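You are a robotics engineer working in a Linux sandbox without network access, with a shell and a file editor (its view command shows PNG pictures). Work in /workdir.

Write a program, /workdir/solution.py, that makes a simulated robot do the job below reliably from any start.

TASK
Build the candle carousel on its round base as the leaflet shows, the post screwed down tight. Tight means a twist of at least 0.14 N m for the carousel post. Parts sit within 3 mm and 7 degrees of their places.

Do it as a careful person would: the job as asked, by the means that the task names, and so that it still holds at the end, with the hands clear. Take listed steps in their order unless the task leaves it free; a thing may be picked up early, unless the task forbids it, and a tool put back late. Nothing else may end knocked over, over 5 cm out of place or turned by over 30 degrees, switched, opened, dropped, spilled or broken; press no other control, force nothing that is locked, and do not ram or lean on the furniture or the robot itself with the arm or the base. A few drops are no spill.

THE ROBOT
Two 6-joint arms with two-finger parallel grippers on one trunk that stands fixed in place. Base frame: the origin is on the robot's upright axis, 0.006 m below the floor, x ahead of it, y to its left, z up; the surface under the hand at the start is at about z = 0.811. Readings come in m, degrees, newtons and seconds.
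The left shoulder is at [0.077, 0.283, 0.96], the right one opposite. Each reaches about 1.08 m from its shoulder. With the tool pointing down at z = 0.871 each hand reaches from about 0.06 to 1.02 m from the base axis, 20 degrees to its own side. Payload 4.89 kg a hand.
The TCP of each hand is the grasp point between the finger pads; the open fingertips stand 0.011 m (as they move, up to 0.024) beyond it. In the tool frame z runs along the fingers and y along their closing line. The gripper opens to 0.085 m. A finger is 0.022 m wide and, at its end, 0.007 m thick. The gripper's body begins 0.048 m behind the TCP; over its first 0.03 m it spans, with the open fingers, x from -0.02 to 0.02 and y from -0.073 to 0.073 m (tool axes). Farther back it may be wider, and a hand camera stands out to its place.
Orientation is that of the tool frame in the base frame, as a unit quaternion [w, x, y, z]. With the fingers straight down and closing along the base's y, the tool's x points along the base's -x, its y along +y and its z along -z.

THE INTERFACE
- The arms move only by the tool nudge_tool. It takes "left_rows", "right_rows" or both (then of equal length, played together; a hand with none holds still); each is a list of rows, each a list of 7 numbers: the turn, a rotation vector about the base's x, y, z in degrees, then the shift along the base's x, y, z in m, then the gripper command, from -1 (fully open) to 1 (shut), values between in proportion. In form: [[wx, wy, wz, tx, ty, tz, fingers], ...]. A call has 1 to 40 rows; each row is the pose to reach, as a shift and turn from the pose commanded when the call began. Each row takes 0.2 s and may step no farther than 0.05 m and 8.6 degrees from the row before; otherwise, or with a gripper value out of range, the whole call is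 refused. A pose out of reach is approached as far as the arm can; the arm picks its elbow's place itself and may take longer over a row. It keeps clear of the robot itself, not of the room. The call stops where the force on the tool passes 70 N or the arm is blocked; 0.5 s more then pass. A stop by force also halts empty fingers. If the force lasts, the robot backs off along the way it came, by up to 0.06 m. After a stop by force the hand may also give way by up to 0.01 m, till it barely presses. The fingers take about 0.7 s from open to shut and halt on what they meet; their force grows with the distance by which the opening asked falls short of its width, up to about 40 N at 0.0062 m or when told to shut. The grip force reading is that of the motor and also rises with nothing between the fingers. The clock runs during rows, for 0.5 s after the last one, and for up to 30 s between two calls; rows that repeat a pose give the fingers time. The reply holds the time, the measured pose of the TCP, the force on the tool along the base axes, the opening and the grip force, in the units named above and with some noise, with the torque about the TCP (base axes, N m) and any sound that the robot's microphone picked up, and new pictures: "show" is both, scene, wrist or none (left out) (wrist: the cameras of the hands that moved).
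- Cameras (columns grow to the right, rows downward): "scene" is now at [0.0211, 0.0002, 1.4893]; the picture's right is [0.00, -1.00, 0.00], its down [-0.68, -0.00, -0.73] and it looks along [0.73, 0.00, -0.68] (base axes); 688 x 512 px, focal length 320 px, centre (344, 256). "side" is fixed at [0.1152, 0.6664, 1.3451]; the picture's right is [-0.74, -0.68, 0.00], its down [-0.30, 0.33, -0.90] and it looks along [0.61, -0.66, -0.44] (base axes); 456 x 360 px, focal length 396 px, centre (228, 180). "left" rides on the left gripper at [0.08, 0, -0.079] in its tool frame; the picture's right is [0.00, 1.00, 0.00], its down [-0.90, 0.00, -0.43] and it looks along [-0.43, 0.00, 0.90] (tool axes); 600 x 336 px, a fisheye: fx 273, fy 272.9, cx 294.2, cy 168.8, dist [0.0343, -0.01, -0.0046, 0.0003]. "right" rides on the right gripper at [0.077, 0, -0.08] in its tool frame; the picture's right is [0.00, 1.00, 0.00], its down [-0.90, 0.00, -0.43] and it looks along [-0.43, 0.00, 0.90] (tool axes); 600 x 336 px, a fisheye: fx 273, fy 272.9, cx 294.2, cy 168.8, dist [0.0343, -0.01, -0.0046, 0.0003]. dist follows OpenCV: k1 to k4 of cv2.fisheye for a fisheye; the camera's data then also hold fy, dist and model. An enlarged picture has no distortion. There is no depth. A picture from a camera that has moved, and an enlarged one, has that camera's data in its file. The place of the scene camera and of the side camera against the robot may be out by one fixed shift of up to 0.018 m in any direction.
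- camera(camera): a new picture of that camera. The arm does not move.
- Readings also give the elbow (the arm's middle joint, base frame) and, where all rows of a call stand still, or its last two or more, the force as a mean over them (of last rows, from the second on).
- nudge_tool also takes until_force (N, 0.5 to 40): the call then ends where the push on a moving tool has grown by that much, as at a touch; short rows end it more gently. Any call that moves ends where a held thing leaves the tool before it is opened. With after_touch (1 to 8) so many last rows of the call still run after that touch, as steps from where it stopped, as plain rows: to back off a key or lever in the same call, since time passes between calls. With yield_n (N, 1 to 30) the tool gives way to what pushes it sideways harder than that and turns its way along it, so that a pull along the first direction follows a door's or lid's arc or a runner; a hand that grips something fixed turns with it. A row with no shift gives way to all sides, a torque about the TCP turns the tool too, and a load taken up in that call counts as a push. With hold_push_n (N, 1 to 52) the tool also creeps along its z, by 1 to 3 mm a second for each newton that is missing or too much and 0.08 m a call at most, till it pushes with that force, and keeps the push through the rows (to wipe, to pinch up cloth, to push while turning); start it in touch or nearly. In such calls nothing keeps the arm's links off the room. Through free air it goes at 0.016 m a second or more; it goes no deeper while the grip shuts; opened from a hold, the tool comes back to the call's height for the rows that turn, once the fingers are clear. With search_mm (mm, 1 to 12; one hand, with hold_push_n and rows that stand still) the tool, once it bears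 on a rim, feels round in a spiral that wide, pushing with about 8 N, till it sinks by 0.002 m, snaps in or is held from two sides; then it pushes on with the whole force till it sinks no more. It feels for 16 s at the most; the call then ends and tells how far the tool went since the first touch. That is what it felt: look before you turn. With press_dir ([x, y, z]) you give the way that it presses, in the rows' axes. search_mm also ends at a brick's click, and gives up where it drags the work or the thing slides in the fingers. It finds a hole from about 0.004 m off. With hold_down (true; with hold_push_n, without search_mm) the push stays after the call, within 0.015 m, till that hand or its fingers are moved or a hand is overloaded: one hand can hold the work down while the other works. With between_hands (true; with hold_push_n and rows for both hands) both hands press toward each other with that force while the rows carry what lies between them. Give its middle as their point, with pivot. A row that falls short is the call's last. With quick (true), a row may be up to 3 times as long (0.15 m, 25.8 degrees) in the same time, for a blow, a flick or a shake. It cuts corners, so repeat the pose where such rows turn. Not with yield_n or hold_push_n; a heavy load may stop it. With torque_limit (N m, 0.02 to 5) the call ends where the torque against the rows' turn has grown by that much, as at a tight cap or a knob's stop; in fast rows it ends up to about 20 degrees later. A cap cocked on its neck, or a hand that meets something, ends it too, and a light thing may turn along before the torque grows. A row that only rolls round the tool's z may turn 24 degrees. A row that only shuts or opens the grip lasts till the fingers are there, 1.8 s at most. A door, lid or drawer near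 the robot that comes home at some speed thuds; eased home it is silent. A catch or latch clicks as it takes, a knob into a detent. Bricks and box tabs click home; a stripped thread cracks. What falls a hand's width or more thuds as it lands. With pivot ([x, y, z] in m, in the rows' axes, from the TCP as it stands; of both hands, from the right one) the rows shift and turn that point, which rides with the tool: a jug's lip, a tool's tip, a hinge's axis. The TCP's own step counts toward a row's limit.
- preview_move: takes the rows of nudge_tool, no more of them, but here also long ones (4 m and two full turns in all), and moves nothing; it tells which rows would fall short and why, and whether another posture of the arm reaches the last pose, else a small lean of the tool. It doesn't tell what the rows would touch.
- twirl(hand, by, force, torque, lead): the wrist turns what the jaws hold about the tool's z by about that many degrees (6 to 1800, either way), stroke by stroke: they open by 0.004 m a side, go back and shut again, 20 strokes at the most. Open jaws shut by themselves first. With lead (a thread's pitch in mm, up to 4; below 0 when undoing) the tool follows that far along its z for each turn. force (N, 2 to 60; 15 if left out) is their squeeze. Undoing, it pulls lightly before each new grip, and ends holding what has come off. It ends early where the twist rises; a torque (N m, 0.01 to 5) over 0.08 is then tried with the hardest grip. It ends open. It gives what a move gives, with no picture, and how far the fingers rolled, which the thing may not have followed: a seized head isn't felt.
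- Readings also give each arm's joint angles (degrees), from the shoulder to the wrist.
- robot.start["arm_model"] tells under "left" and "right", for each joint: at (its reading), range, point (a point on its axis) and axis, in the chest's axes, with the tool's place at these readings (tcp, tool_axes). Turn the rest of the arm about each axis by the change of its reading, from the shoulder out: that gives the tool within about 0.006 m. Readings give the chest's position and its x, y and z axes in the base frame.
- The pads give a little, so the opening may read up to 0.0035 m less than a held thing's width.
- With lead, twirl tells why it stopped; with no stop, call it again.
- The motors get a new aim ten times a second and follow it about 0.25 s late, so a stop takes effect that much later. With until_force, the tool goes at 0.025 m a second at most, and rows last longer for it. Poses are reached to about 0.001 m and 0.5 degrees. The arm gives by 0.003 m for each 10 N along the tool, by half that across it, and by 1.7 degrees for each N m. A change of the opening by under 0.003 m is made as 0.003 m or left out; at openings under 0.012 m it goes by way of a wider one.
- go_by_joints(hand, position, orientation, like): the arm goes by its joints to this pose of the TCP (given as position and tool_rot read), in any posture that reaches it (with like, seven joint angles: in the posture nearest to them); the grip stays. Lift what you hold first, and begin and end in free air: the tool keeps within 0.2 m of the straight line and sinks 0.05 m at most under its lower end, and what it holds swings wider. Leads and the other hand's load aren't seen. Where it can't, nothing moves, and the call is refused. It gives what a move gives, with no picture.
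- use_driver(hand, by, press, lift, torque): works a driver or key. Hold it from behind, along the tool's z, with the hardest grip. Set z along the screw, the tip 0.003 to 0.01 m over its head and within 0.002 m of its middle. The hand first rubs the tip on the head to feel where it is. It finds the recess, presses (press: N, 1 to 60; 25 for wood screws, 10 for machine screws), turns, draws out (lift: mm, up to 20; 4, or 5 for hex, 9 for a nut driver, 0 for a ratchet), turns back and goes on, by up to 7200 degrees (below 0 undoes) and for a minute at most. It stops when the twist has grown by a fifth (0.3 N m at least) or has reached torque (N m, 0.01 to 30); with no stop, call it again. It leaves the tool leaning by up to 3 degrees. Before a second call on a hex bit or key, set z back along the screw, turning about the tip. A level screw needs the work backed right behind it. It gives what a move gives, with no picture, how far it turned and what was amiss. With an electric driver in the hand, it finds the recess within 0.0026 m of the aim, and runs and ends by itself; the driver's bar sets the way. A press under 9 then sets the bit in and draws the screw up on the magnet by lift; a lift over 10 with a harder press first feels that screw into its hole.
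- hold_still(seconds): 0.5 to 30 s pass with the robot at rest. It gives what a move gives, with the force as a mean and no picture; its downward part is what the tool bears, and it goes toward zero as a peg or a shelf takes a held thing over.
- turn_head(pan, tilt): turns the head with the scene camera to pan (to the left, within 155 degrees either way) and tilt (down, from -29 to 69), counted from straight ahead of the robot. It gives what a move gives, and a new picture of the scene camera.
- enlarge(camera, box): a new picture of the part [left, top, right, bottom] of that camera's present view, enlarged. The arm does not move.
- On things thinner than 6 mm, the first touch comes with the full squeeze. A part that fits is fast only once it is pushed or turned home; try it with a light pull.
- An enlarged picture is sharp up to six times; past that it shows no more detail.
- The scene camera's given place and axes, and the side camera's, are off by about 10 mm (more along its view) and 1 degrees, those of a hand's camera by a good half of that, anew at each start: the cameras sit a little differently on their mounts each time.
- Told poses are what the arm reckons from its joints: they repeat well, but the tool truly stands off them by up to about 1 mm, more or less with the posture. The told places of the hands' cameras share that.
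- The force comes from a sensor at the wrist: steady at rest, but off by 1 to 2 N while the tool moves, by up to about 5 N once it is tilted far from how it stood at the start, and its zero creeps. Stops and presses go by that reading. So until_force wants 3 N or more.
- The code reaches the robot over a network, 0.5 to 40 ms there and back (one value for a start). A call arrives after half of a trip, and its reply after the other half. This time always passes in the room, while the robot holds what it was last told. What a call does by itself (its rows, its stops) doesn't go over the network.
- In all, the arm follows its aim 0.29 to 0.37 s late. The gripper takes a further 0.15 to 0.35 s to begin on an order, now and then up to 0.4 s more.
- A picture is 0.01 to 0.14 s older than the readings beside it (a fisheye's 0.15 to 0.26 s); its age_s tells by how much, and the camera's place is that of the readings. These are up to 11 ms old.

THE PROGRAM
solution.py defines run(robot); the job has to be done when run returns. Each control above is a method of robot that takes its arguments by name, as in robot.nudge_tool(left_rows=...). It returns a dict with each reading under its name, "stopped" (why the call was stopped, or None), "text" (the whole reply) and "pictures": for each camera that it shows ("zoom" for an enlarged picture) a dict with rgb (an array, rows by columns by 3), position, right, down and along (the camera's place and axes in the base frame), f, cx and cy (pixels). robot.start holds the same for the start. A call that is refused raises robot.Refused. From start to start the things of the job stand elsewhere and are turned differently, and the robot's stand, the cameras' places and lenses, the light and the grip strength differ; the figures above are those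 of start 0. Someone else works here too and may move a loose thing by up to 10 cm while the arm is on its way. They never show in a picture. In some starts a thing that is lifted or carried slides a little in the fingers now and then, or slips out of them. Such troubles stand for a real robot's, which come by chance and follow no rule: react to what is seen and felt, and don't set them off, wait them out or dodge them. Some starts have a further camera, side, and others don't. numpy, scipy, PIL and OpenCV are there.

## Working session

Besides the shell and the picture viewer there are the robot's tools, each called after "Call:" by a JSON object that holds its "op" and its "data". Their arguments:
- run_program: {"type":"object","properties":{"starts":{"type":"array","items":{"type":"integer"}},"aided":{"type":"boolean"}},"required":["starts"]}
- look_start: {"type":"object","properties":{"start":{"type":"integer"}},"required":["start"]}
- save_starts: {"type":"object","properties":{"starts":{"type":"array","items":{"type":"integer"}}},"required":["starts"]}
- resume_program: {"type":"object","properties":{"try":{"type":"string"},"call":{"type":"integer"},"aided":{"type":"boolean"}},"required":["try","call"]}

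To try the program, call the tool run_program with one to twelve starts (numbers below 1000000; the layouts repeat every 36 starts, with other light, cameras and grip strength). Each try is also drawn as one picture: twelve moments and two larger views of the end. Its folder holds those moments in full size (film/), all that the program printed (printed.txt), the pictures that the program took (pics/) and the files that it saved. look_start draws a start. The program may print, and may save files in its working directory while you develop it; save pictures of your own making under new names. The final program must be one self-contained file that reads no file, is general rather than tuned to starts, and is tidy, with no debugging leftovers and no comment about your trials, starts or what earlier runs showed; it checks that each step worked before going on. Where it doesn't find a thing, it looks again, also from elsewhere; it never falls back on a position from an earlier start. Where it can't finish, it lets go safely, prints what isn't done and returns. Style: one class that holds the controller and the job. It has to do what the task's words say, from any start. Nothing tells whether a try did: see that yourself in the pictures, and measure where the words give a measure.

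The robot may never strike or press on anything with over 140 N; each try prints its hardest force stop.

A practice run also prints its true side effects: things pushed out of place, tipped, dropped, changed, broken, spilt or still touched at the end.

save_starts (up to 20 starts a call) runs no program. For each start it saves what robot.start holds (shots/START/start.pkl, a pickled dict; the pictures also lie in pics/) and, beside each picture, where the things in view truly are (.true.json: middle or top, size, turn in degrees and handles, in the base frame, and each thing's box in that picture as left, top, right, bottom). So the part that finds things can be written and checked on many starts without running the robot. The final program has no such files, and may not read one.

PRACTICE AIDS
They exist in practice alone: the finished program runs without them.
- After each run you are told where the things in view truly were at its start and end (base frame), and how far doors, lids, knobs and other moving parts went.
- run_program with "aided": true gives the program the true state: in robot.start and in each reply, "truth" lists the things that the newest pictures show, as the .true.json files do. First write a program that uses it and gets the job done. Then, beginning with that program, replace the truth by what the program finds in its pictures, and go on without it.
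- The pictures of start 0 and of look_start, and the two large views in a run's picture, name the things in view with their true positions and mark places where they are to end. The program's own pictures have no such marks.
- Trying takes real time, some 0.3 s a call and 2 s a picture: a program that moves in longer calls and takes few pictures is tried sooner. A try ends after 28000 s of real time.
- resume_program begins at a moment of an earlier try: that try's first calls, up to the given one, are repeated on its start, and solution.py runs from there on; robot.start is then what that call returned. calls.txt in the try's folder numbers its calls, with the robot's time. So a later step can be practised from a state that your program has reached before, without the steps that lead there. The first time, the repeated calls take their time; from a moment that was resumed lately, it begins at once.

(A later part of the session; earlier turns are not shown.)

```bash
cd /workdir && sed -n 1,450p src/c_job.py
```

```text
# ----------------------------------------------------------------------------------------------------- the job

def grips_round(width, floor, ways, spare=13):
    """Grips on a round place, in millimetres and degrees: its width, the height that the fingertips stay above,
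    and the ways, best first, as (lean of the tool against the axis, depth of the axis within the pads)."""
    grips = []
    for lean, depth in ways:
        height = floor + depth * np.cos(lean * DEG) + 11 * abs(np.sin(lean * DEG))
        pose = rise(height * MM) @ tool_frame(0, lean * DEG) @ rise(depth * MM - fingertip(width * MM))
        grips.append(Record(pose=pose, width=width * MM, opening=(width + spare) * MM))
    return grips


def assembly_step(carrier, seats, entry, grips, side_grips=()):
    """What carries a part, its seats on that, and how far above a seat it first meets it, in millimetres.
    The side grips are for a part that has fallen over."""
    return Record(carrier=carrier, seats=[frame(np.multiply(seat, MM)) for seat in seats], entry=entry * MM,
                  grips=[*grips, *side_grips], handiest=[*grips[:1], *side_grips[:1]])


ROD_GRIPS = grips_round(6, 152, [(0, 18), (20, 14)], spare=24)
FOOT_GRIPS = grips_round(27.8, 4, [(40, 11), (47, 11)])
CUP_GRIPS = grips_round(23.3, 2.5, [(15, 9), (28, 8)])
SLIM_FROM_THE_SIDE = [(-65, 2.2), (-55, 0.3), (55, 0.3), (65, 2.2), (-75, 3.8), (-86, 5.5), (86, 5.5)]
STOUT_FROM_THE_SIDE = [(-55, 5), (-45, 4), (55, 5), (-68, 6), (66, 6), (-82, 7), (-100, 7), (100, 7)]
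LEAFLET = {
    'post': assembly_step('base', on_axis(27), 7, ROD_GRIPS, grips_round(27.8, 2, STOUT_FROM_THE_SIDE, spare=9)),
    'platform': assembly_step('base', on_axis(54), 155, grips_round(18, 7.5, [(38, 11), (45, 11), (-45, 11)])),
    'tree': assembly_step('platform', PEGS, 10,
                          grips_round(26.8, 5, [(18, 9), (30, 9), (5, 11), (45, 9), (-40, 9), (-20, 9)]),
                          grips_round(26.8, 5, STOUT_FROM_THE_SIDE, spare=9)),
    'sleeve': assembly_step('base', on_axis(76), 133, grips_round(16.9, 74, [(10, 14), (25, 12), (40, 10)]),
                            grips_round(16.9, 60, SLIM_FROM_THE_SIDE, spare=9)),
    'candle': assembly_step('base', CUPS, 16.5, grips_round(15.8, 46, [(15, 12), (28, 11), (0, 12), (42, 9)]),
                            grips_round(15.8, 46, SLIM_FROM_THE_SIDE, spare=9)),
    'fan wheel': assembly_step('base', on_axis(193), 16, grips_round(17.8, 23.2, [(0, 7), (15, 6), (30, 4)], spare=20)),
}

# How things rest: on their sides as (tilt in degrees, height of their origin in millimetres).
LYING = {'tree': [(102, 17.5), (89, 13.4), (75, 10.5)], 'candle': [(90, 7.9)], 'sleeve': [(90, 8.45)],
         'post': [(90, 13.9), (94, 15.7)]}
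FURNITURE = ('leaflet', 'record player', 'phone')
SEARCH_STEP = {'base': 4, 'fan wheel': 3, 'platform': 3.5, 'tree': 2, 'candle': 2, 'sleeve': 2, 'post': 2}
TABLE_HEIGHT, TABLE_NEAR, TABLE_FAR = 0.81, np.array([0.40, -0.62]), np.array([1.04, 0.72])
AROUND = np.arange(0, 360, 15) * DEG
STAND_OFF = 0.08
SHORT_ENTRY = 0.012  # below this, touch alone cannot tell a seated part from one that rests on its peg
LIKELY, SURE, CERTAIN = 0.42, 0.56, 0.64  # shares of a thing's outline that a picture bears out
THREAD_PITCH_MM, THREAD_TURNS = 1.0, 3
STROKE, MOST_STROKES, TWIST_ENOUGH, TWIST_LIMIT = 60 * DEG, 24, 0.15, 0.32
MOST_SETBACKS_IN_A_ROW, MOST_SETBACKS = 7, 25


class Trouble(Exception):
    """A step did not work out."""


class CarouselBuilder:
    def __init__(self, robot):
        self.robot, self.readings, self.lenses = robot, robot.start, robot.start['pictures']
        self.mount = {hand: inverse(self.tool(hand)) @ told_pose(self.lenses[hand]) for hand in HANDS}
        self.correction = {camera: np.eye(4) for camera in (*HANDS, 'scene')}
        self.opening = dict.fromkeys(HANDS, FULL_OPENING)
        self.load = dict.fromkeys(HANDS)
        self.engaged = set()
        self.done = 0
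        self.table, self.post_sunk = TABLE_HEIGHT, 0.0
        self.furniture, self.loose, self.built = [], [], []
        self.plain_spots, self.tried = [], []

    # ------------------------------------------------------------------------------------------ what is known

    def tool(self, hand):
        w, x, y, z = self.readings[f'{hand}_tool_rot']
        return frame(self.readings[f'{hand}_position'], Rotation.from_quat([x, y, z, w]).as_rotvec())

    def width(self, hand):
        return float(np.clip(self.readings[f'{hand}_gripper_width'], 0, FULL_OPENING))

    def eye(self, camera, tool=None):
        if camera == 'scene':
            return told_pose(self.lenses[camera]) @ self.correction[camera]
        return (self.tool(camera) if tool is None else tool) @ self.mount[camera] @ self.correction[camera]

    def arm(self, hand, tool=None):
        tool = self.tool(hand) if tool is None else tool
        return arm_bodies(posture(hand, tool), tool, self.width(hand))

    def parts(self, without=()):
        return [thing for thing in (*self.built, *self.loose) if thing not in without]

    def obstacles(self, without=(), more=()):
        return skin_of([*self.furniture, *self.parts(without), *more])

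    def screens(self, without):
        holders = [thing for thing in self.furniture if thing.kind == 'holder']
        return [*self.parts(without), *holders, *self.arm('left'), *self.arm('right')]

    def piece(self, kind):
        return next(thing for thing in self.built if thing.kind == kind)

    def fixed_to(self, kind):
        """The base with its post, or the platform with its trees."""
        return [thing for thing in self.built if thing.kind in (kind, 'post' if kind == 'base' else 'tree')]

    def free_seats(self, kind):
        return [seat for seat in LEAFLET[kind].seats if not any(thing.seat is seat for thing in self.built[1:])]

    def missing(self, kind):
        return len(LEAFLET[kind].seats) - sum(thing.kind == kind for thing in self.parts())

    def count_in(self, part, seat):
        """Makes a measured part a piece of the carousel if it sits on the seat. True if it does."""
        carrier = self.piece(LEAFLET[part.kind].carrier)
        off = inverse(carrier.pose @ seat) @ part.pose
        if length(off[:2, 3]) > 3 * MM or abs(off[2, 3]) > 2.5 * MM or length(off[:2, 2]) > 6 * DEG:
            return False
        part.carrier, part.seat, part.turn = carrier, seat, bearing(off[:3, 0])
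        self.loose = others(self.loose, part)
        self.built.append(part)
        return True

    def follow(self, measured):
        """Brings the other pieces of the carousel along with one that was just measured."""
        if measured.kind != 'base':
            seat = measured.carrier.pose @ measured.seat
            self.built[0].pose = frame(measured.pose[:3, 3] - seat[:3, 3]) @ self.built[0].pose
            measured.turn = bearing((inverse(seat) @ measured.pose)[:3, 0])
        for thing in self.built[1:]:
            if thing is not measured:
                sunk = self.post_sunk * (thing.kind == 'post')
                thing.pose = thing.carrier.pose @ thing.seat @ frame(-sunk * UP, thing.turn * UP)

    # ------------------------------------------------------------------------------------------------- moving

    def call(self, control, **arguments):
        try:
            reply = getattr(self.robot, control)(**arguments)
        except self.robot.Refused as refusal:
            raise Trouble(f'{control} was refused: {refusal}') from refusal
        if 'left_position' in reply:
            self.readings = reply
            for hand, load in self.load.items():
                if load:
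                    load.pose = self.tool(hand) @ load.in_hand
        return reply

    def play(self, hand, poses, **guard):
        """Takes the tool through the poses, one to a row. False if it was stopped on the way."""
        while poses:
            start, fingers = self.tool(hand), 1 - 2 * self.opening[hand] / FULL_OPENING
            rows = (np.r_[turn_of(pose @ inverse(start)) / DEG, (pose - start)[:3, 3], fingers] for pose in poses[:40])
            rows = [row.tolist() for row in itertools.takewhile(lambda row: length(row[:3]) < 125, rows)]
            if self.call('nudge_tool', **{f'{hand}_rows': rows}, **guard)['stopped']:
                return False
            poses = poses[len(rows):]
        return True

    def move(self, hand, *goals, step=0.04, turn_step=6.5 * DEG, rest=0, **guard):
        """Takes the tool through the goals in straight lines, and rests there for so many rows."""
        poses = []
        for start, goal in itertools.pairwise([self.tool(hand), *goals]):
            poses += [*between(hand, start, goal, step, turn_step), goal]
        return self.play(hand, poses[:-1] + poses[-1:] * rest, **guard)

    def settle(self, hand, goal, point):
        """Creeps onto the pose until the point, which rides with the tool, is where the pose has it."""
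        for _ in range(4):
            if length(apply(self.tool(hand) @ inverse(goal), point) - point) < 0.25 * MM:
                return
            self.move(hand, goal, step=5 * MM, turn_step=2 * DEG, rest=1)

    def set_fingers(self, hand, opening):
        if opening != self.opening[hand]:
            self.opening[hand] = opening
            self.play(hand, [self.tool(hand)] * 2)

    def gaps(self, hand, tool, cloud, opening, load=None):
        """The room round fingers and load, round the gripper and round the arm at a pose; None if out of reach."""
        joints = posture(hand, tool)
        if joints is None:
            return None
        things = arm_bodies(joints, tool, opening) + ([moved(load, tool @ load.in_hand)] if load else [])
        room = [min(gap_to(thing, cloud, 0.05), (thing.shape.skin @ thing.pose[2, :3]).min() + thing.pose[2, 3]
                    - self.table) for thing in things]
        return np.array([min(room[:1] + room[7:]), room[1] - 3 * MM, min(room[2:7]) - 12 * MM])

    def room(self, hand, tool, cloud):
        gaps = self.gaps(hand, tool, cloud, self.width(hand), self.load[hand])
        return -np.inf if gaps is None else gaps.min()

    def routes(self, hand, goal):
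        """Ways to the goal, shortest first: straight, or up, across and down, also drawn back toward the shoulder."""
        def raised(tool, height, back):
            load = self.load[hand]
            lowest = skin_of(self.arm(hand, tool)[:2] + ([moved(load, tool @ load.in_hand)] if load else []))[:, 2].min()
            inward = heading(bearing(shoulder_of(hand) - tool[:3, 3]))
            return frame(max(self.table + height - lowest, 0) * UP + back * inward) @ tool

        start = self.tool(hand)
        ways = [[goal]] if length((goal - start)[:2, 3]) < 0.05 else []
        for height, *backs in itertools.product((0.05, 0.1, 0.14, 0.19, 0.25, 0.31), *[(0, 0.07, 0.16)] * 2):
            stops = [start, raised(start, height, backs[0]), raised(goal, height, backs[1]), goal]
            ways.append([b for a, b in itertools.pairwise(stops) if np.abs(b - a).max() > 1e-6] or [goal])
        return sorted(ways, key=lambda way: sum(length((b - a)[:3, 3]) for a, b in itertools.pairwise([start, *way])))

    def best_route(self, hand, goal):
        """The shortest way with ample room, or else the roomiest; and its room."""
        start, cloud = self.tool(hand), self.obstacles([self.load[hand]], self.arm(OTHER[hand]))
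        ample = min(0.028, self.room(hand, start, cloud), self.room(hand, goal, cloud)) - 3 * MM
        best, best_room = None, -np.inf
        for way in self.routes(hand, goal):
            poses = [pose for leg in itertools.pairwise([start, *way]) for pose in between(hand, *leg, 0.02, 8 * DEG)]
            least = np.inf
            for pose in poses[2::3] + poses[1::3] + poses[::3]:
                least = min(least, self.room(hand, pose, cloud))
                if least <= best_room + MM:
                    break
            else:
                best, best_room = way, least
            if best_room > max(ample, 2 * MM):
                break
        return best, best_room

    def travel(self, hand, goal):
        if np.abs(goal - self.tool(hand)).max() < 0.004:
            return
        way, room = self.best_route(hand, goal)
        if room < 12 * MM and self.make_room(hand, [*(way or ()), goal]):
            way, room = self.best_route(hand, goal)
        if room < 0:
            raise Trouble(f'the {hand} hand has no free way')
        if not self.move(hand, *way, rest=2) or length((goal - self.tool(hand))[:3, 3]) > 5 * MM:
            raise Trouble(f'the {hand} hand did not arrive: {self.readings["stopped"]}')

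    def make_room(self, hand, tools):
        """Parks the other arm if it is idle and near this one at any of the poses. True if it did."""
        other = OTHER[hand]
        cloud = skin_of(self.arm(other))
        if other in self.engaged or self.is_parked(other) or min(self.room(hand, t, cloud) for t in tools) > 0.03:
            return False
        way, room = self.best_route(other, self.parking(other))
        return room > 0 and self.move(other, *way)

    @staticmethod
    def parking(hand):
        return frame((0.40, 0.45 * SIDE[hand], 1.2)) @ tool_frame(np.pi, 0)

    def is_parked(self, hand):
        return length((self.tool(hand) - self.parking(hand))[:3, 3]) < 0.01

    def park(self):
        for hand in HANDS:
            if not self.is_parked(hand):
                self.travel(hand, self.parking(hand))

    # ------------------------------------------------------------------------------------------------ looking

    def pixels(self, camera, points):
        lens, local = self.lenses[camera], apply(inverse(self.eye(camera)), points)
        angle = np.arctan2(np.hypot(local[:, 0], local[:, 1]), local[:, 2])
        radius = angle * (1 + lens['dist'][0] * angle ** 2) if camera in HANDS else np.tan(np.minimum(angle, 1.5))
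        return lens['f'] * radius[:, None] * unit(local[:, :2]) + (lens['cx'], lens['cy'])

    def look(self, camera, points, margin):
        """An enlarged view that takes in the points and a margin round them."""
        around = margin * np.vstack([np.eye(3), -np.eye(3)]) @ self.eye(camera)[:3, :3].T
        pixels = self.pixels(camera, (np.reshape(points, (-1, 1, 3)) + around).reshape(-1, 3))
        size = np.array(self.lenses[camera]['rgb'].shape[1::-1])
        low, high = np.clip([pixels.min(0), pixels.max(0)], 0, size)
        half = np.maximum((high - low) / 2, 42)
        middle = np.clip((low + high) / 2, half, size - half)
        box = [int(round(edge)) for edge in (*(middle - half), *(middle + half))]
        return make_view(self.call('enlarge', camera=camera, box=box)['pictures']['zoom'], self.correction[camera])

    def measure(self, views, things, *freedoms, screens=()):
        """Finds joined things near their guessed pose, within ever wider freedoms. Gives how well, or zero."""
        movers, screens = [*things, *views], [*screens, *self.screens(things)]
        guesses = poses = [mover.pose for mover in movers]
        best = 0.0
        for free in freedoms:
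            for mover, guess in zip(movers, guesses):
                mover.pose = guess
            search(views, things, free, screens)
            share = fit(views, things, np.maximum(free / 2, freedom(1, 1, 0.7)), screens)
            quality = share * min(1.0, 0.6 + shows_colour(views, things[0], screens))
            if quality > max(best, LIKELY):
                best, poses = quality, [mover.pose for mover in movers]
            if best > CERTAIN:
                break
        for mover, pose in zip(movers, poses):
            mover.pose = pose
        return best

    def viewpoint(self, hand, target, azimuth, lean, distance):
        tool = tool_frame(azimuth, lean)
        return frame(target - apply(self.eye(hand, tool), distance * UP)) @ tool

    def face(self, hand, target, azimuth, lean, distance):
        """Takes a hand's camera to the free viewpoint that is most like the one asked for (angles in degrees)."""
        cloud = self.obstacles()
        for more, farther, aside in sorted(lattice((0, 10, -10, 20), (0, 0.05, 0.1), (0, 20, -20, 40, -40)),
                                           key=lambda change: np.abs(change) @ (1, 150, 0.4)):
            tool = self.viewpoint(hand, target, (azimuth + aside) * DEG, (lean + more) * DEG, distance + farther)
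            if self.room(hand, tool, cloud) > 0.035:
                return self.travel(hand, tool)
        raise Trouble(f'the {hand} camera has no place to look from')

    def lookouts(self):
        """Cameras with their views of the table: the head's, and then, for as long as asked, the hands'."""
        self.park()
        (near, right), (far, left) = TABLE_NEAR, TABLE_FAR
        yield 'scene', [self.look('scene', lattice((near, far), half, (self.table, self.table + 0.05)), 0.0)
                        for half in ((right, 0.0), (0.0, left))]
        for hand, y in (('left', 0.12), ('left', 0.42), ('right', -0.12), ('right', -0.42)):
            spot = np.array([(near + far) / 2, y, self.table])
            self.set_fingers(hand, FULL_OPENING)
            self.face(hand, spot, 180, -10, 0.48)
            yield hand, [self.look(hand, spot, 0.3)]

    def guesses(self, views, kind, attitudes):
        """Likely poses of a thing on the table, best first, without those that known things account for."""
        step, far = SEARCH_STEP.get(kind, 8) * MM, TABLE_FAR + SHAPES[kind].middle[:2]
        spots = lattice(*(np.arange(a - 0.08, b + 0.08, step) for a, b in zip(TABLE_NEAR, far)), [self.table])
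        for base in self.built[:1]:
            spots[np.linalg.norm(spots - base.pose[:3, 3], axis=1) < 0.08, 2] += CUPS[0, 2] * MM
        offered = []
        for guess in detect(views, kind, attitudes, spots, step):
            known = [*offered, *self.parts(), *(thing for thing in self.furniture if thing.kind != 'holder')]
            places = apply(guess.pose, np.vstack(list(guess.shape.paint.values())))
            if in_sight(places, views[0].pose[:3, 3], known).mean() > 0.55:
                offered.append(moved(guess, guess.pose))
                yield guess

    def find(self, camera, views, kind, count):
        """Yields things of a kind, standing or lying, each confirmed in a closer picture; so many are expected.
        Doubtful ones come last, and after a vain try only from the hands' cameras."""
        shape = SHAPES[kind]
        turn_step = 1.5 * SEARCH_STEP[kind] * MM / shape.high[0]
        turns = np.arange(0, 2 * np.pi / shape.symmetry, turn_step) if shape.symmetry else [0]
        standing = [rise(RACK_FLOOR * (kind in RACKED)) @ spin(turn) for turn in turns]
        lying = [spin(turn) @ frame(height * MM * UP, (0, tilt * DEG, 0)) for tilt, height in LYING.get(kind, ())
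                 for turn in np.arange(0, 2 * np.pi, 12 * MM / shape.high[2])]
        upright = [freedom(8, 1, 0, 10 * bool(shape.symmetry)),
                   freedom(45, 45, 0, 10) if kind == 'base' else freedom(10, 5, 13 * (kind == 'tree'))]
        doubtful = []
        for attitudes, freedoms in ((standing, upright), (lying, [freedom(8, 2, 9)])):
            for guess in itertools.islice(self.guesses(views, kind, attitudes), count + 2):
                guess.view = self.look(camera, skin_of([guess]), 0.02)
                guess.score = self.measure([guess.view], [guess], *freedoms, screens=holder_of(guess))
                if guess.score > SURE:
                    yield guess
                elif guess.score and (camera in HANDS or not self.tried):
                    doubtful.append(guess)
        yield from sorted(doubtful, key=lambda guess: -guess.score)

    def is_new(self, thing):
        return all(length(middle_of(thing) - middle_of(part)) > 0.014 for part in self.parts())

    def find_seated(self, camera, kind):
        """Counts in the parts of a kind that turn out to sit in their places."""
        for seat in self.free_seats(kind):
            part = body(kind, self.piece(LEAFLET[kind].carrier).pose @ seat)
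            turn = 180 / part.shape.symmetry if part.shape.symmetry else 0
            view = self.look(camera, skin_of([part]), 0.02)
            if self.measure([view], [part], freedom(2, 0, 2, turn)) > SURE:
                self.count_in(part, seat)

    def find_carousel(self, camera):
        """Measures the base again, which may have been pushed some way. False if the camera does not show it."""
        base, group, poses = self.built[0], self.fixed_to('base'), [thing.pose for thing in self.built]
        if not self.measure([self.look(camera, skin_of([base]), 0.02)], group, freedom(10, 2, 0, 10)) > SURE:
            view = self.look(camera, skin_of([base]), 0.12)
            search([view], group, freedom(120, 0, 0, 45), self.screens(self.built))
            self.follow(base)
            if not self.measure([self.look(camera, skin_of([base]), 0.02)], group, freedom(10, 2, 0, 10)):
                for thing, pose in zip(self.built, poses):
                    thing.pose = pose
                return False
        self.follow(base)
        return True

    def find_base(self, camera, views):
        """True if the camera shows the base. When first found, it tells the height of the table."""
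        if self.built:
            return self.find_carousel(camera)
        for base in self.find(camera, views, 'base', 1):
            self.built, self.table = [base], base.pose[2, 3]
            return True
        return False

    def find_again(self, hand, part):
        """Measures a loose part from close by. If it rests on something, the earlier view helps to place it."""
        view = self.look(hand, skin_of([part]), 0.025)
        turn, tipsy = 8 * bool(part.shape.symmetry), part.kind == 'tree' or tilt_of(part) > 20 * DEG
        if self.measure([view], [part], freedom(7, 2, 5 * tipsy, turn), freedom(16, 7, 12, 2 * turn)) > SURE:
            return True
        guess = part.pose
        search([view, part.view], [part], freedom(30, 25, 30, 2 * turn), self.screens([part]))
        if self.measure([view], [part], freedom(3, 2, 3, turn)):
            return True
        part.pose = guess
        return False

    def take_stock(self, wanted):
        """Finds what stands on the table, looking from further places until the wanted kinds are all there."""
        self.loose = [part for part in self.loose if part.kind not in wanted]
        located = False
        for camera, views in self.lookouts():
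            located = located or self.find_base(camera, views)
            if located and len(wanted) == 1:
                self.find_seated(camera, *wanted)
            for kind in ('fan wheel', 'platform', 'candle', 'tree', 'post', 'sleeve'):
                count = max(self.missing(kind), 0)
                for part in itertools.islice(filter(self.is_new, self.find(camera, views, kind, count)), count):
                    self.loose.append(part)
                    self.furniture += holder_of(part)
            if located and all(self.missing(kind) <= 0 for kind in wanted):
                return
        if not located:
            raise Trouble('the base is not to be found')

    def survey(self, wanted):
        """Starts afresh: finds the large things, the parts, and the plain spots of the table between the parts."""
        self.furniture, self.loose = [], []
        view = self.look('scene', lattice(*zip(TABLE_NEAR, TABLE_FAR), (self.table, self.table + 0.2)), 0.1)
        self.find_base('scene', [view])
        for kind in FURNITURE:
            best = self.guesses([view], kind, [spin(turn) for turn in steps(30 * DEG, 3 * DEG)])
            for thing in (thing for thing in itertools.islice(best, 1) if thing.score > 0.25):
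                search([view], [thing], freedom(14, 0, 0, 4), ())
                self.furniture.append(thing)
        self.take_stock(wanted)
        places = [middle_of(part) * (1, 1, 0) + self.table * UP for part in self.parts()]
        spots = np.vstack([np.linspace(places[0], place, 30) for place in places])
        self.plain_spots = spots[np.abs(sample(edge_field(view, 4), project(view, spots)[0])).max(1) < 0.25]

    def sight_base(self, camera, doubt):
        """The base as one view alone shows it, with the view."""
        base = self.built[0]
        view = self.look(camera, skin_of([base]), doubt * MM)
        if not self.measure([view], [base], freedom(doubt, doubt / 2, 0, 8), freedom(2 * doubt, doubt, 0, 45)):
            raise Trouble(f'the {camera} camera does not show the base')
        fit([view], [base], freedom(20, 20, 5, 5), self.screens([base]))
        return view

    def calibrate(self, hand):
        """Finds how the hand's camera truly sits, from four views of the base."""
        base, side = self.built[0], SIDE[hand]
        cameras, sightings, residual = [], [], 0.0
```

```bash
cd /workdir && sed -n 450,880p src/c_job.py
```

```text
        cameras, sightings, residual = [], [], 0.0
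        for (aside, lean), doubt in zip(((0, 0), (65, 22), (-60, 0), (0, 32)), (50, 25, 15, 15)):
            self.face(hand, middle_of(base), 180 - side * aside, lean, 0.28)
            view = self.sight_base(hand, doubt)
            cameras.append(view.pose @ inverse(self.correction[hand]))
            sightings.append(cameras[-1] @ inverse(view.pose) @ base.pose)
            self.correction[hand], base.pose, residual = hand_eye(cameras, sightings)
        if residual > 1.6 * MM:
            self.correction[hand] = np.eye(4)
            raise Trouble(f'the views of the {hand} camera disagree')

    def get_bearings(self):
        """Finds everything roughly, calibrates the cameras, and finds everything again."""
        for hand in HANDS:
            if not self.built and self.tool(hand)[2, 3] < 1.16:
                self.move(hand, frame((-0.03, 0, 1.18 - self.tool(hand)[2, 3])) @ self.tool(hand))
        self.park()
        self.built = []
        self.survey(())
        base = self.built[0]
        view = self.sight_base('scene', 20)
        base_to_camera = inverse(base.pose) @ view.pose
        self.calibrate('right')
        self.calibrate('left')
        self.correction['scene'] = inverse(told_pose(self.lenses['scene'])) @ base.pose @ base_to_camera
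        self.table = base.pose[2, 3]
        self.park()
        self.survey(LEAFLET)

    def watch(self, hand, target, work):
        """Takes an idle hand's camera to where it sees the target while the other hand is at the work poses."""
        arms = [thing for tool in work for thing in self.arm(OTHER[hand], tool)]
        cloud, middle = self.obstacles(more=arms), apply(self.built[0].pose, 0.11 * UP)
        spots = target + lattice(*[(-0.012, 0.012)] * 2, (0.002, 0.02))
        own_ray = unit(self.eye(OTHER[hand], work[0])[:3, 3] - target)

        def merit(tool):
            eye = self.eye(hand, tool)
            if angle_between(eye[:3, 2], unit(middle - eye[:3, 3])) > 8 * DEG or self.room(hand, tool, cloud) < 0.03:
                return -np.inf
            ray = eye[:3, 3] - target
            effort = length((tool - self.tool(hand))[:3, 3])
            return (2 * in_sight(spots, eye[:3, 3], [*arms[:7], *self.built]).mean() - 2 * length(ray)
                    + min(length(np.cross(unit(ray), own_ray)), 0.8) - 0.3 * (effort > 0) - 0.3 * effort)

        tools = [self.viewpoint(hand, middle, *place) for place in lattice(AROUND, (20 * DEG, 38 * DEG), (0.34, 0.42))]
        for tool in sorted([self.tool(hand), *tools], key=merit, reverse=True)[:6]:
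            if merit(tool) > -np.inf and self.best_route(hand, tool)[1] > 0.01:
                self.set_fingers(hand, FULL_OPENING)
                self.travel(hand, tool)
                return hand
        self.travel(hand, self.parking(hand))
        return 'scene'

    # ----------------------------------------------------------------------------------------------- gripping

    def awkwardness(self, hand, place, grip, cloud, headroom=0.0):
        """How cramped a grip is, where the hand must also back off and rise by the headroom; infinite if it can't.
        Poses that were tried in vain count as awkward too."""
        tool = place @ grip.pose
        poses, gaps = (tool, tool @ rise(-STAND_OFF), rise(headroom) @ tool), np.full(3, np.inf)
        joints = [posture(hand, pose) for pose in poses]
        if not all(joints):
            return np.inf
        for pose in poses[:2]:
            gaps = np.minimum(gaps, self.gaps(hand, pose, cloud, grip.opening))
            if gaps.min() < MM:
                return np.inf
        cramp = (np.maximum(1 - gaps / (0.006, 0.018, 0.035), 0) ** 2).sum()
        repeats = sum(length((tool - old)[:3, 3]) < 0.02 and np.abs(tool - old).max() < 0.35 for old in self.tried)
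        return 3 * cramp + max(each.strain for each in joints) + 0.1 * abs(joints[0].roll) + repeats

    def best_turn(self, hand, place, grip, cloud, headroom, turns=AROUND):
        """The least awkward turn of a grip round the place's axis: its awkwardness, and the turned grip."""
        grips = [moved(grip, spin(turn + bearing(place[2, :3])) @ grip.pose) for turn in turns]
        costs = [self.awkwardness(hand, place, each, cloud, headroom) for each in grips]
        return min(costs), grips[int(np.argmin(costs))]

    def approach(self, hand, thing, grip):
        """Brings the open fingers round a thing, after a last look at it from close by."""
        self.tried.append(thing.pose @ grip.pose)
        self.make_room(hand, [thing.pose @ grip.pose])
        self.set_fingers(hand, grip.opening)
        self.travel(hand, thing.pose @ grip.pose @ rise(-STAND_OFF))
        if not (self.find_carousel(hand) if thing in self.built else self.find_again(hand, thing)):
            raise Trouble(f'the {thing.kind} is not where it was')
        goal = thing.pose @ grip.pose
        if length((goal @ rise(-STAND_OFF) - self.tool(hand))[:3, 3]) > 0.045:
            raise Trouble(f'the {thing.kind} has been moved')
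        self.engaged.add(hand)
        self.move(hand, goal @ rise(-STAND_OFF))
        if self.move(hand, goal @ rise(-6 * MM), step=5 * MM, until_force=5):
            if self.move(hand, goal, step=1.5 * MM, until_force=5):
                return
        if length((goal - self.tool(hand))[:3, 3]) > 4 * MM:
            raise Trouble(f'the fingers met something on their way round the {thing.kind}')
        self.move(hand, rise(1.5 * MM) @ self.tool(hand))

    def clasp(self, hand, grip):
        self.set_fingers(hand, 0.0)
        if not max(grip.width - 5 * MM, 1.5 * MM) < self.width(hand) < grip.width + 2.5 * MM:
            raise Trouble(f'the {hand} hand did not get its grip')

    def release(self, hand, opening):
        self.load[hand] = None
        self.set_fingers(hand, opening)
        self.move(hand, self.tool(hand) @ rise(-STAND_OFF), step=0.012, rest=2)
        self.engaged.discard(hand)

    def pick_up(self, hand, part, grip):
        self.approach(hand, part, grip)
        self.clasp(hand, grip)
        part.in_hand, part.grip, self.load[hand] = inverse(self.tool(hand)) @ part.pose, grip, part
        part.attitude = frame(-np.r_[middle_of(part)[:2], skin_of([part])[:, 2].min()]) @ part.pose
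        self.move(hand, rise(0.045) @ self.tool(hand), step=8 * MM)
        self.check_load(hand)

    def check_load(self, hand):
        part = self.load[hand]
        if self.width(hand) < 1.5 * MM:
            self.load[hand] = None
            self.loose.remove(part)
            raise Trouble(f'the {part.kind} slipped out of the fingers')

    def over(self, hand, place, height):
        """The tool pose that has the held part in line with a place, so high above it."""
        part = self.load[hand]
        upright = frame(apply(place, height * UP), swing(part.pose[:3, 2], place[:3, 2]))
        return upright @ frame(-part.pose[:3, 3]) @ self.tool(hand)

    def resting_poses(self, hand):
        """Tool poses, best first, that leave the held part on a free spot where it is easy to take again:
        upright, or else lying as it was taken."""
        part = self.load[hand]
        held, cloud = moved(part.grip, inverse(part.in_hand)), self.obstacles([part])
        spots, options = [], []
        for spot in sorted(self.plain_spots, key=lambda spot: -gap_to(moved(part, frame(spot)), cloud, 0.1)):
            if all(length(spot - other) > 0.05 for other in spots):
                spots.append(spot)
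        for spot, turn, attitude in itertools.product(spots[:7], AROUND[::2], (np.eye(4), part.attitude)):
            resting = moved(part, frame(spot + 2 * MM * UP) @ spin(turn) @ attitude)
            gap, cost = gap_to(resting, cloud, 0.05), self.awkwardness(hand, resting.pose, held, cloud, 0.04)
            if gap > 0.01 and cost < np.inf:
                retaking = [self.best_turn(hand, resting.pose, grip, cloud, 0.05, AROUND[::6])[0]
                            for grip in LEAFLET[part.kind].handiest]
                options.append((cost + min(*retaking, 10) + 2 * tilt_of(resting) - 40 * gap, resting.pose @ held.pose))
        return [tool for _, tool in sorted(options, key=lambda option: option[0])[:8]]

    def set_down(self, hand):
        """Lowers the held part onto a free spot of the table, or else onto what is under it, and lets go."""
        part = self.load[hand]
        for tool in self.resting_poses(hand):
            if self.best_route(hand, rise(0.03) @ tool)[1] > 0:
                self.travel(hand, rise(0.03) @ tool)
                break
        self.move(hand, rise(self.table - part.pose[2, 3] - 0.02) @ self.tool(hand), step=1.5 * MM, until_force=4)
        self.release(hand, part.grip.opening)

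    def let_go(self):
        for hand in sorted(self.engaged):
            if self.load[hand] and self.width(hand) > 1.5 * MM:
                self.set_down(hand)
            else:
                self.release(hand, min(max(self.opening[hand], self.width(hand) + 0.013), FULL_OPENING))

    # ------------------------------------------------------------------------------------------------ building

    def plan(self, kind):
        """Chooses the part, seat, hand and grip that are least awkward; lying parts and far seats come first.
        A grip that cannot seat the part is the last choice: it serves to put the part down somewhere better."""
        step, cloud = LEAFLET[kind], self.obstacles()
        carrier = self.piece(step.carrier)
        seats = sorted(self.free_seats(kind), key=lambda at: -length((carrier.pose @ at)[:3, 3] - shoulder_of('left')))
        parts = sorted((thing for thing in self.loose if thing.kind == kind), key=tilt_of, reverse=True)
        best = Record(cost=np.inf)

        @functools.cache
        def seating(hand, rank, order):
            grip = step.grips[rank]
            cost = self.best_turn(hand, carrier.pose @ seats[order], grip, cloud, step.entry + 0.03)[0]
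            return min(cost + 0.6 * order, 20 + 10 * grip.pose[2, 2])

        for part, (rank, grip), hand in itertools.product(parts, enumerate(step.grips), HANDS):
            cost = 0.15 * rank + 0.5 * length(middle_of(part) - shoulder_of(hand)) - 2 * tilt_of(part)
            if cost < best.cost:
                taking, turned_grip = self.best_turn(hand, part.pose, grip, cloud, 0.05)
                for order, seat in enumerate(seats):
                    if cost + taking + 0.6 * order < best.cost and cost + taking + seating(hand, rank, order) < best.cost:
                        best = Record(cost=cost + taking + seating(hand, rank, order), part=part, seat=seat, hand=hand,
                                      grip=turned_grip)
        if best.cost == np.inf:
            raise Trouble(f'there is no {kind} that a hand can take')
        return best

    def compare(self, hand, observer, part, carrier):
        """Measures a part and its carrier from two sides; the carrier first brings the two cameras into line."""
        group = self.fixed_to(carrier.kind)
        own, other = self.look(hand, skin_of([part]), 0.045), self.look(observer, skin_of([part, *group]), 0.012)
        if not self.measure([other], group, freedom(5, 3, 0, 4), freedom(15, 3, 0, 180 / carrier.shape.symmetry)):
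            self.find_carousel(observer)
            raise Trouble(f'the {carrier.kind} is not where it was')
        carrier_to_camera = inverse(carrier.pose) @ other.pose
        search([own], group, freedom(5, 4, 0), self.screens(group))
        other.pose, other.slack = carrier.pose @ carrier_to_camera, MM
        fit([own, other], group, freedom(2, 2, 1, 2), self.screens(group))
        self.follow(carrier)
        other.slack, turn = 0.2 * MM, 3 * bool(part.shape.symmetry)
        if not self.measure([own, other], [part], freedom(5, 6, 2, turn), freedom(14, 12, 14, turn)):
            raise Trouble(f'the {part.kind} is not where it should be')
        if self.load[hand]:
            part.in_hand = inverse(self.tool(hand)) @ part.pose

    def line_up(self, hand, observer, carrier, seat, entry):
        """Brings the held part to just above where it meets its carrier, looking again after any larger correction."""
        part = self.load[hand]
        for _ in range(4):
            self.check_load(hand)
            self.compare(hand, observer, part, carrier)
            place = carrier.pose @ seat
            off = inverse(place) @ part.pose
            goal = self.over(hand, place, entry + 3 * MM)
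            if length(off[:2, 3]) > 2 * MM:
                self.move(hand, self.over(hand, place, max(off[2, 3], entry + 8 * MM)), step=5 * MM, turn_step=3 * DEG)
            self.settle(hand, goal, apply(place, entry * UP))
            if length(off[:2, 3]) < MM and length(off[:2, 2]) < DEG and off[2, 3] < entry + 10 * MM:
                return

    def lower(self, hand, place, entry):
        """Lowers the held part by touch. Gives the height above its seat at which it came to bear."""
        legs = [(entry - 4 * MM, 0.8 * MM, 4), (4 * MM, 3 * MM, 6), (-6 * MM, 0.8 * MM, 4)]
        for height, step, force in legs if entry > SHORT_ENTRY else legs[2:]:
            if not self.move(hand, self.over(hand, place, height), step=step, until_force=force):
                break
        self.check_load(hand)
        return (inverse(place) @ self.load[hand].pose)[2, 3]

    def feel_home(self, hand, place, entry, reach):
        """Lowers the held part, and while it catches at the entry tries again close by. True if it went home."""
        height = entry + 2 * MM
        for aside in [*np.zeros((2, 3)), *circle(reach, 0, 4)]:
            aim = place @ frame(aside)
            self.settle(hand, self.over(hand, aim, height + MM), apply(aim, entry * UP))
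            height = self.lower(hand, aim, entry)
            if abs(height - entry) > 3.5 * MM:
                break
        return -3.5 * MM < height < 2 * MM

    def insert(self, hand, seat):
        """Carries the held part to its seat and lowers it home. Gives the camera that watches."""
        part = self.load[hand]
        step = LEAFLET[part.kind]
        carrier, hover = self.piece(step.carrier), step.entry + 0.02
        place, held = carrier.pose @ seat, moved(part.grip, inverse(part.in_hand))
        cost, grip = self.best_turn(hand, place, held, self.obstacles([part]), hover)
        if cost == np.inf:
            raise Trouble(f'the {part.kind} cannot be seated as it is held')
        work = [place @ rise(hover) @ grip.pose, place @ grip.pose, place @ grip.pose @ rise(-STAND_OFF)]
        self.tried.append(work[1])
        self.make_room(hand, work)
        self.travel(hand, work[0])
        self.check_load(hand)
        observer = self.watch(OTHER[hand], apply(place, step.entry * UP), work)
        for reach in (0.6 * MM, 1.2 * MM, 0.6 * MM):
            self.line_up(hand, observer, carrier, seat, step.entry)
            if self.feel_home(hand, carrier.pose @ seat, step.entry, reach):
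                if step.entry < SHORT_ENTRY:
                    self.compare(hand, observer, part, carrier)
                if (inverse(carrier.pose @ seat) @ part.pose)[2, 3] < 3 * MM:
                    return observer
            self.move(hand, self.over(hand, carrier.pose @ seat, step.entry + 8 * MM), step=5 * MM, rest=2)
        raise Trouble(f'the {part.kind} does not go home')

    def add(self, kind):
        """Puts one more part of a kind in its place."""
        if not self.free_seats(kind):
            return
        plan = self.plan(kind)
        self.pick_up(plan.hand, plan.part, plan.grip)
        try:
            observer = self.insert(plan.hand, plan.seat)
        except Trouble:
            if not self.load[plan.hand]:
                raise
            observer = self.insert(plan.hand, plan.seat)
        self.release(plan.hand, plan.grip.opening)
        self.compare(plan.hand, observer, plan.part, self.piece(LEAFLET[kind].carrier))
        if not self.count_in(plan.part, plan.seat):
            raise Trouble(f'the {kind} does not sit in its place')

    def run_down(self):
        """Spins the post down its thread by the top of its rod."""
        post, cloud = self.piece('post'), self.obstacles()
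        options = [(*self.best_turn(hand, post.pose, ROD_GRIPS[0], cloud, 0), hand) for hand in HANDS]
        _, grip, hand = min(options, key=lambda option: option[0] + length((self.tool(option[2]) - post.pose)[:2, 3]))
        self.make_room(hand, [post.pose @ spin(turn) @ grip.pose for turn in steps(120 * DEG, 30 * DEG)])
        self.approach(hand, post, grip)
        self.clasp(hand, grip)
        self.move(hand, self.tool(hand) @ spin(80 * DEG), hold_push_n=4)
        left = 360 * THREAD_TURNS - 80 - STROKE / DEG
        while left > 30:
            reply = self.call('twirl', hand=hand, by=left, force=40, lead=THREAD_PITCH_MM)
            left = 0 if reply['stopped'] else left - max(reply['fingers rolled'], 60)
        self.release(hand, grip.opening)
        self.post_sunk = THREAD_TURNS * THREAD_PITCH_MM * MM
        self.follow(post.carrier)
        self.find_carousel(hand)

    def moment(self, hand, count=1):
        """The torque on the hand about the post's axis, as a mean of so many readings."""
        post = self.piece('post').pose
        lever = (self.tool(hand) - post)[:3, 3]
        replies = [self.readings, *(self.call('hold_still', seconds=0.5) for _ in range(count - 1))]
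        return np.mean([reply[f'{hand}_torque'] + np.cross(lever, reply[f'{hand}_wrist_force'])
                        for reply in replies], 0) @ post[:3, 2]

    def plan_tightening(self):
        """A grip on the post's foot with room for a stroke, and a candle cup for the other hand to hold."""
        base, post, cloud = self.built[0], self.piece('post'), self.obstacles()
        sweep = [post.pose @ spin(share * STROKE) for share in (0, 0.5, 1)]
        options = []
        for hand, grip, turn in itertools.product(HANDS, FOOT_GRIPS, AROUND):
            grip = moved(grip, spin(turn) @ grip.pose)
            cost = max(self.awkwardness(hand, place, grip, cloud) for place in sweep)
            options.append(Record(cost=cost + SIDE[hand] * (sweep[1] @ grip.pose)[1, 2], hand=hand, grip=grip))
        holds = [moved(grip, frame(cup * MM) @ spin(bearing(cup) + turn) @ grip.pose)
                 for cup in CUPS for grip in CUP_GRIPS for turn in steps(60 * DEG, 15 * DEG)]
        for option in sorted(options, key=lambda option: option.cost)[:8]:
            tools = [place @ option.grip.pose @ rise(-back) for place in sweep for back in (0, STAND_OFF)]
            cloud = self.obstacles(more=[thing for tool in tools for thing in self.arm(option.hand, tool)])
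            costs = [self.awkwardness(OTHER[option.hand], base.pose, hold, cloud) for hold in holds]
            if option.cost + min(costs) < np.inf:
                return option.hand, option.grip, holds[int(np.argmin(costs))]
        raise Trouble('the hands have no room to tighten the post')

    def stroke(self, hand, grip):
        """Winds back, grips the foot and turns it in small steps. Gives the twist after each step."""
        post = self.piece('post').pose
        tools = [post @ spin(turn) @ grip.pose for turn in np.linspace(STROKE, 0, 11)]
        self.move(hand, tools[-1], rest=2)
        idle_at_end = self.moment(hand, 2)
        self.play(hand, tools[::-1] + tools[:1] * 2)
        idle = np.linspace(self.moment(hand, 2), idle_at_end, len(tools))
        self.clasp(hand, grip)
        twists = []
        for tool, zero in zip(tools[1:], idle[1:]):
            self.move(hand, tool, turn_step=3 * DEG, rest=2)
            twists.append(self.moment(hand) - zero)
            if twists[-1] > TWIST_LIMIT:
                break
        self.set_fingers(hand, grip.opening)
        return np.array(twists)

    def tighten(self):
        """Turns the post by its thick foot while the other hand holds the base. It is tight after two strokes that
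        end at the twist's limit; a stroke in which the fingers slip round it with enough twist counts half."""
        hand, grip, hold = self.plan_tightening()
        helper, firm_strokes = OTHER[hand], 0
        self.approach(helper, self.built[0], hold)
        self.clasp(helper, hold)
        self.approach(hand, self.piece('post'), grip)
        for _ in range(MOST_STROKES):
            twists = self.stroke(hand, grip)
            firm_strokes += 1 if twists.max() > TWIST_LIMIT else 0.5 * ((twists > TWIST_ENOUGH).sum() >= 3)
            if firm_strokes >= 2:
                self.release(hand, grip.opening)
                return self.release(helper, hold.opening)
        raise Trouble('the post does not come tight')

    def inspect(self):
        """Looks the carousel over with the hands clear of it. Pieces that no camera shows are taken off the list."""
        unseen = self.built[2:]
        for camera in ('scene', *HANDS):
            self.park()
            if unseen and camera in HANDS:
                self.face(camera, apply(self.built[0].pose, 0.11 * UP), 180 - 50 * SIDE[camera], 30, 0.36)
            if unseen and self.find_carousel(camera):
                view = self.look(camera, skin_of(self.built), 0.01)
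                unseen = [part for part in unseen if not self.measure(
                    [view], [part], freedom(2, 1, 3, 180 / part.shape.symmetry if part.shape.symmetry else 0))]
        self.park()
        if unseen:
            self.built = [thing for thing in self.built if thing not in unseen]
            self.done = min(index for index, task in enumerate(self.tasks()) if task.kinds == (unseen[0].kind,))
            raise Trouble(f'the {unseen[0].kind} is no longer in its place')

    def tasks(self):
        """The whole job in the leaflet's order, each task with the kinds of part to look for if it goes wrong."""
        def task(name, action, *kinds):
            return Record(name=name, do=functools.partial(action, *kinds), kinds=kinds)

        adding = [task(f'fit {kind} {number + 1} of {len(step.seats)}', self.add, kind)
                  for kind, step in LEAFLET.items() for number in range(len(step.seats))]
        return [task('find the parts', self.get_bearings), adding[0], task('screw the post down', self.run_down),
                task('tighten the post', self.tighten), *adding[1:], task('check the carousel', self.inspect)]

    def build(self):
        """Works through the tasks. After any trouble it lets go, looks at the table afresh and tries again."""
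        tasks, setbacks, in_a_row = self.tasks(), 0, 0
        while self.done < len(tasks) and setbacks < MOST_SETBACKS and in_a_row < MOST_SETBACKS_IN_A_ROW:
            try:
                if in_a_row and self.done:
                    self.let_go()
                    self.take_stock(tasks[self.done].kinds)
                self.perform(tasks[self.done])
                in_a_row = 0
            except Trouble as trouble:
                print(f'Trouble: {trouble}.')
                setbacks, in_a_row = setbacks + 1, in_a_row + 1
        if self.done == len(tasks):
            return print('The carousel is built.')
        try:
            self.let_go()
            self.park()
        except Trouble as trouble:
            print(f'Trouble: {trouble}.')
        print('Not done:', '; '.join(task.name for task in tasks[self.done:]))

    def perform(self, task):
        task.do()
        self.done, self.tried = self.done + 1, []


def run(robot):
    CarouselBuilder(robot).build()
```

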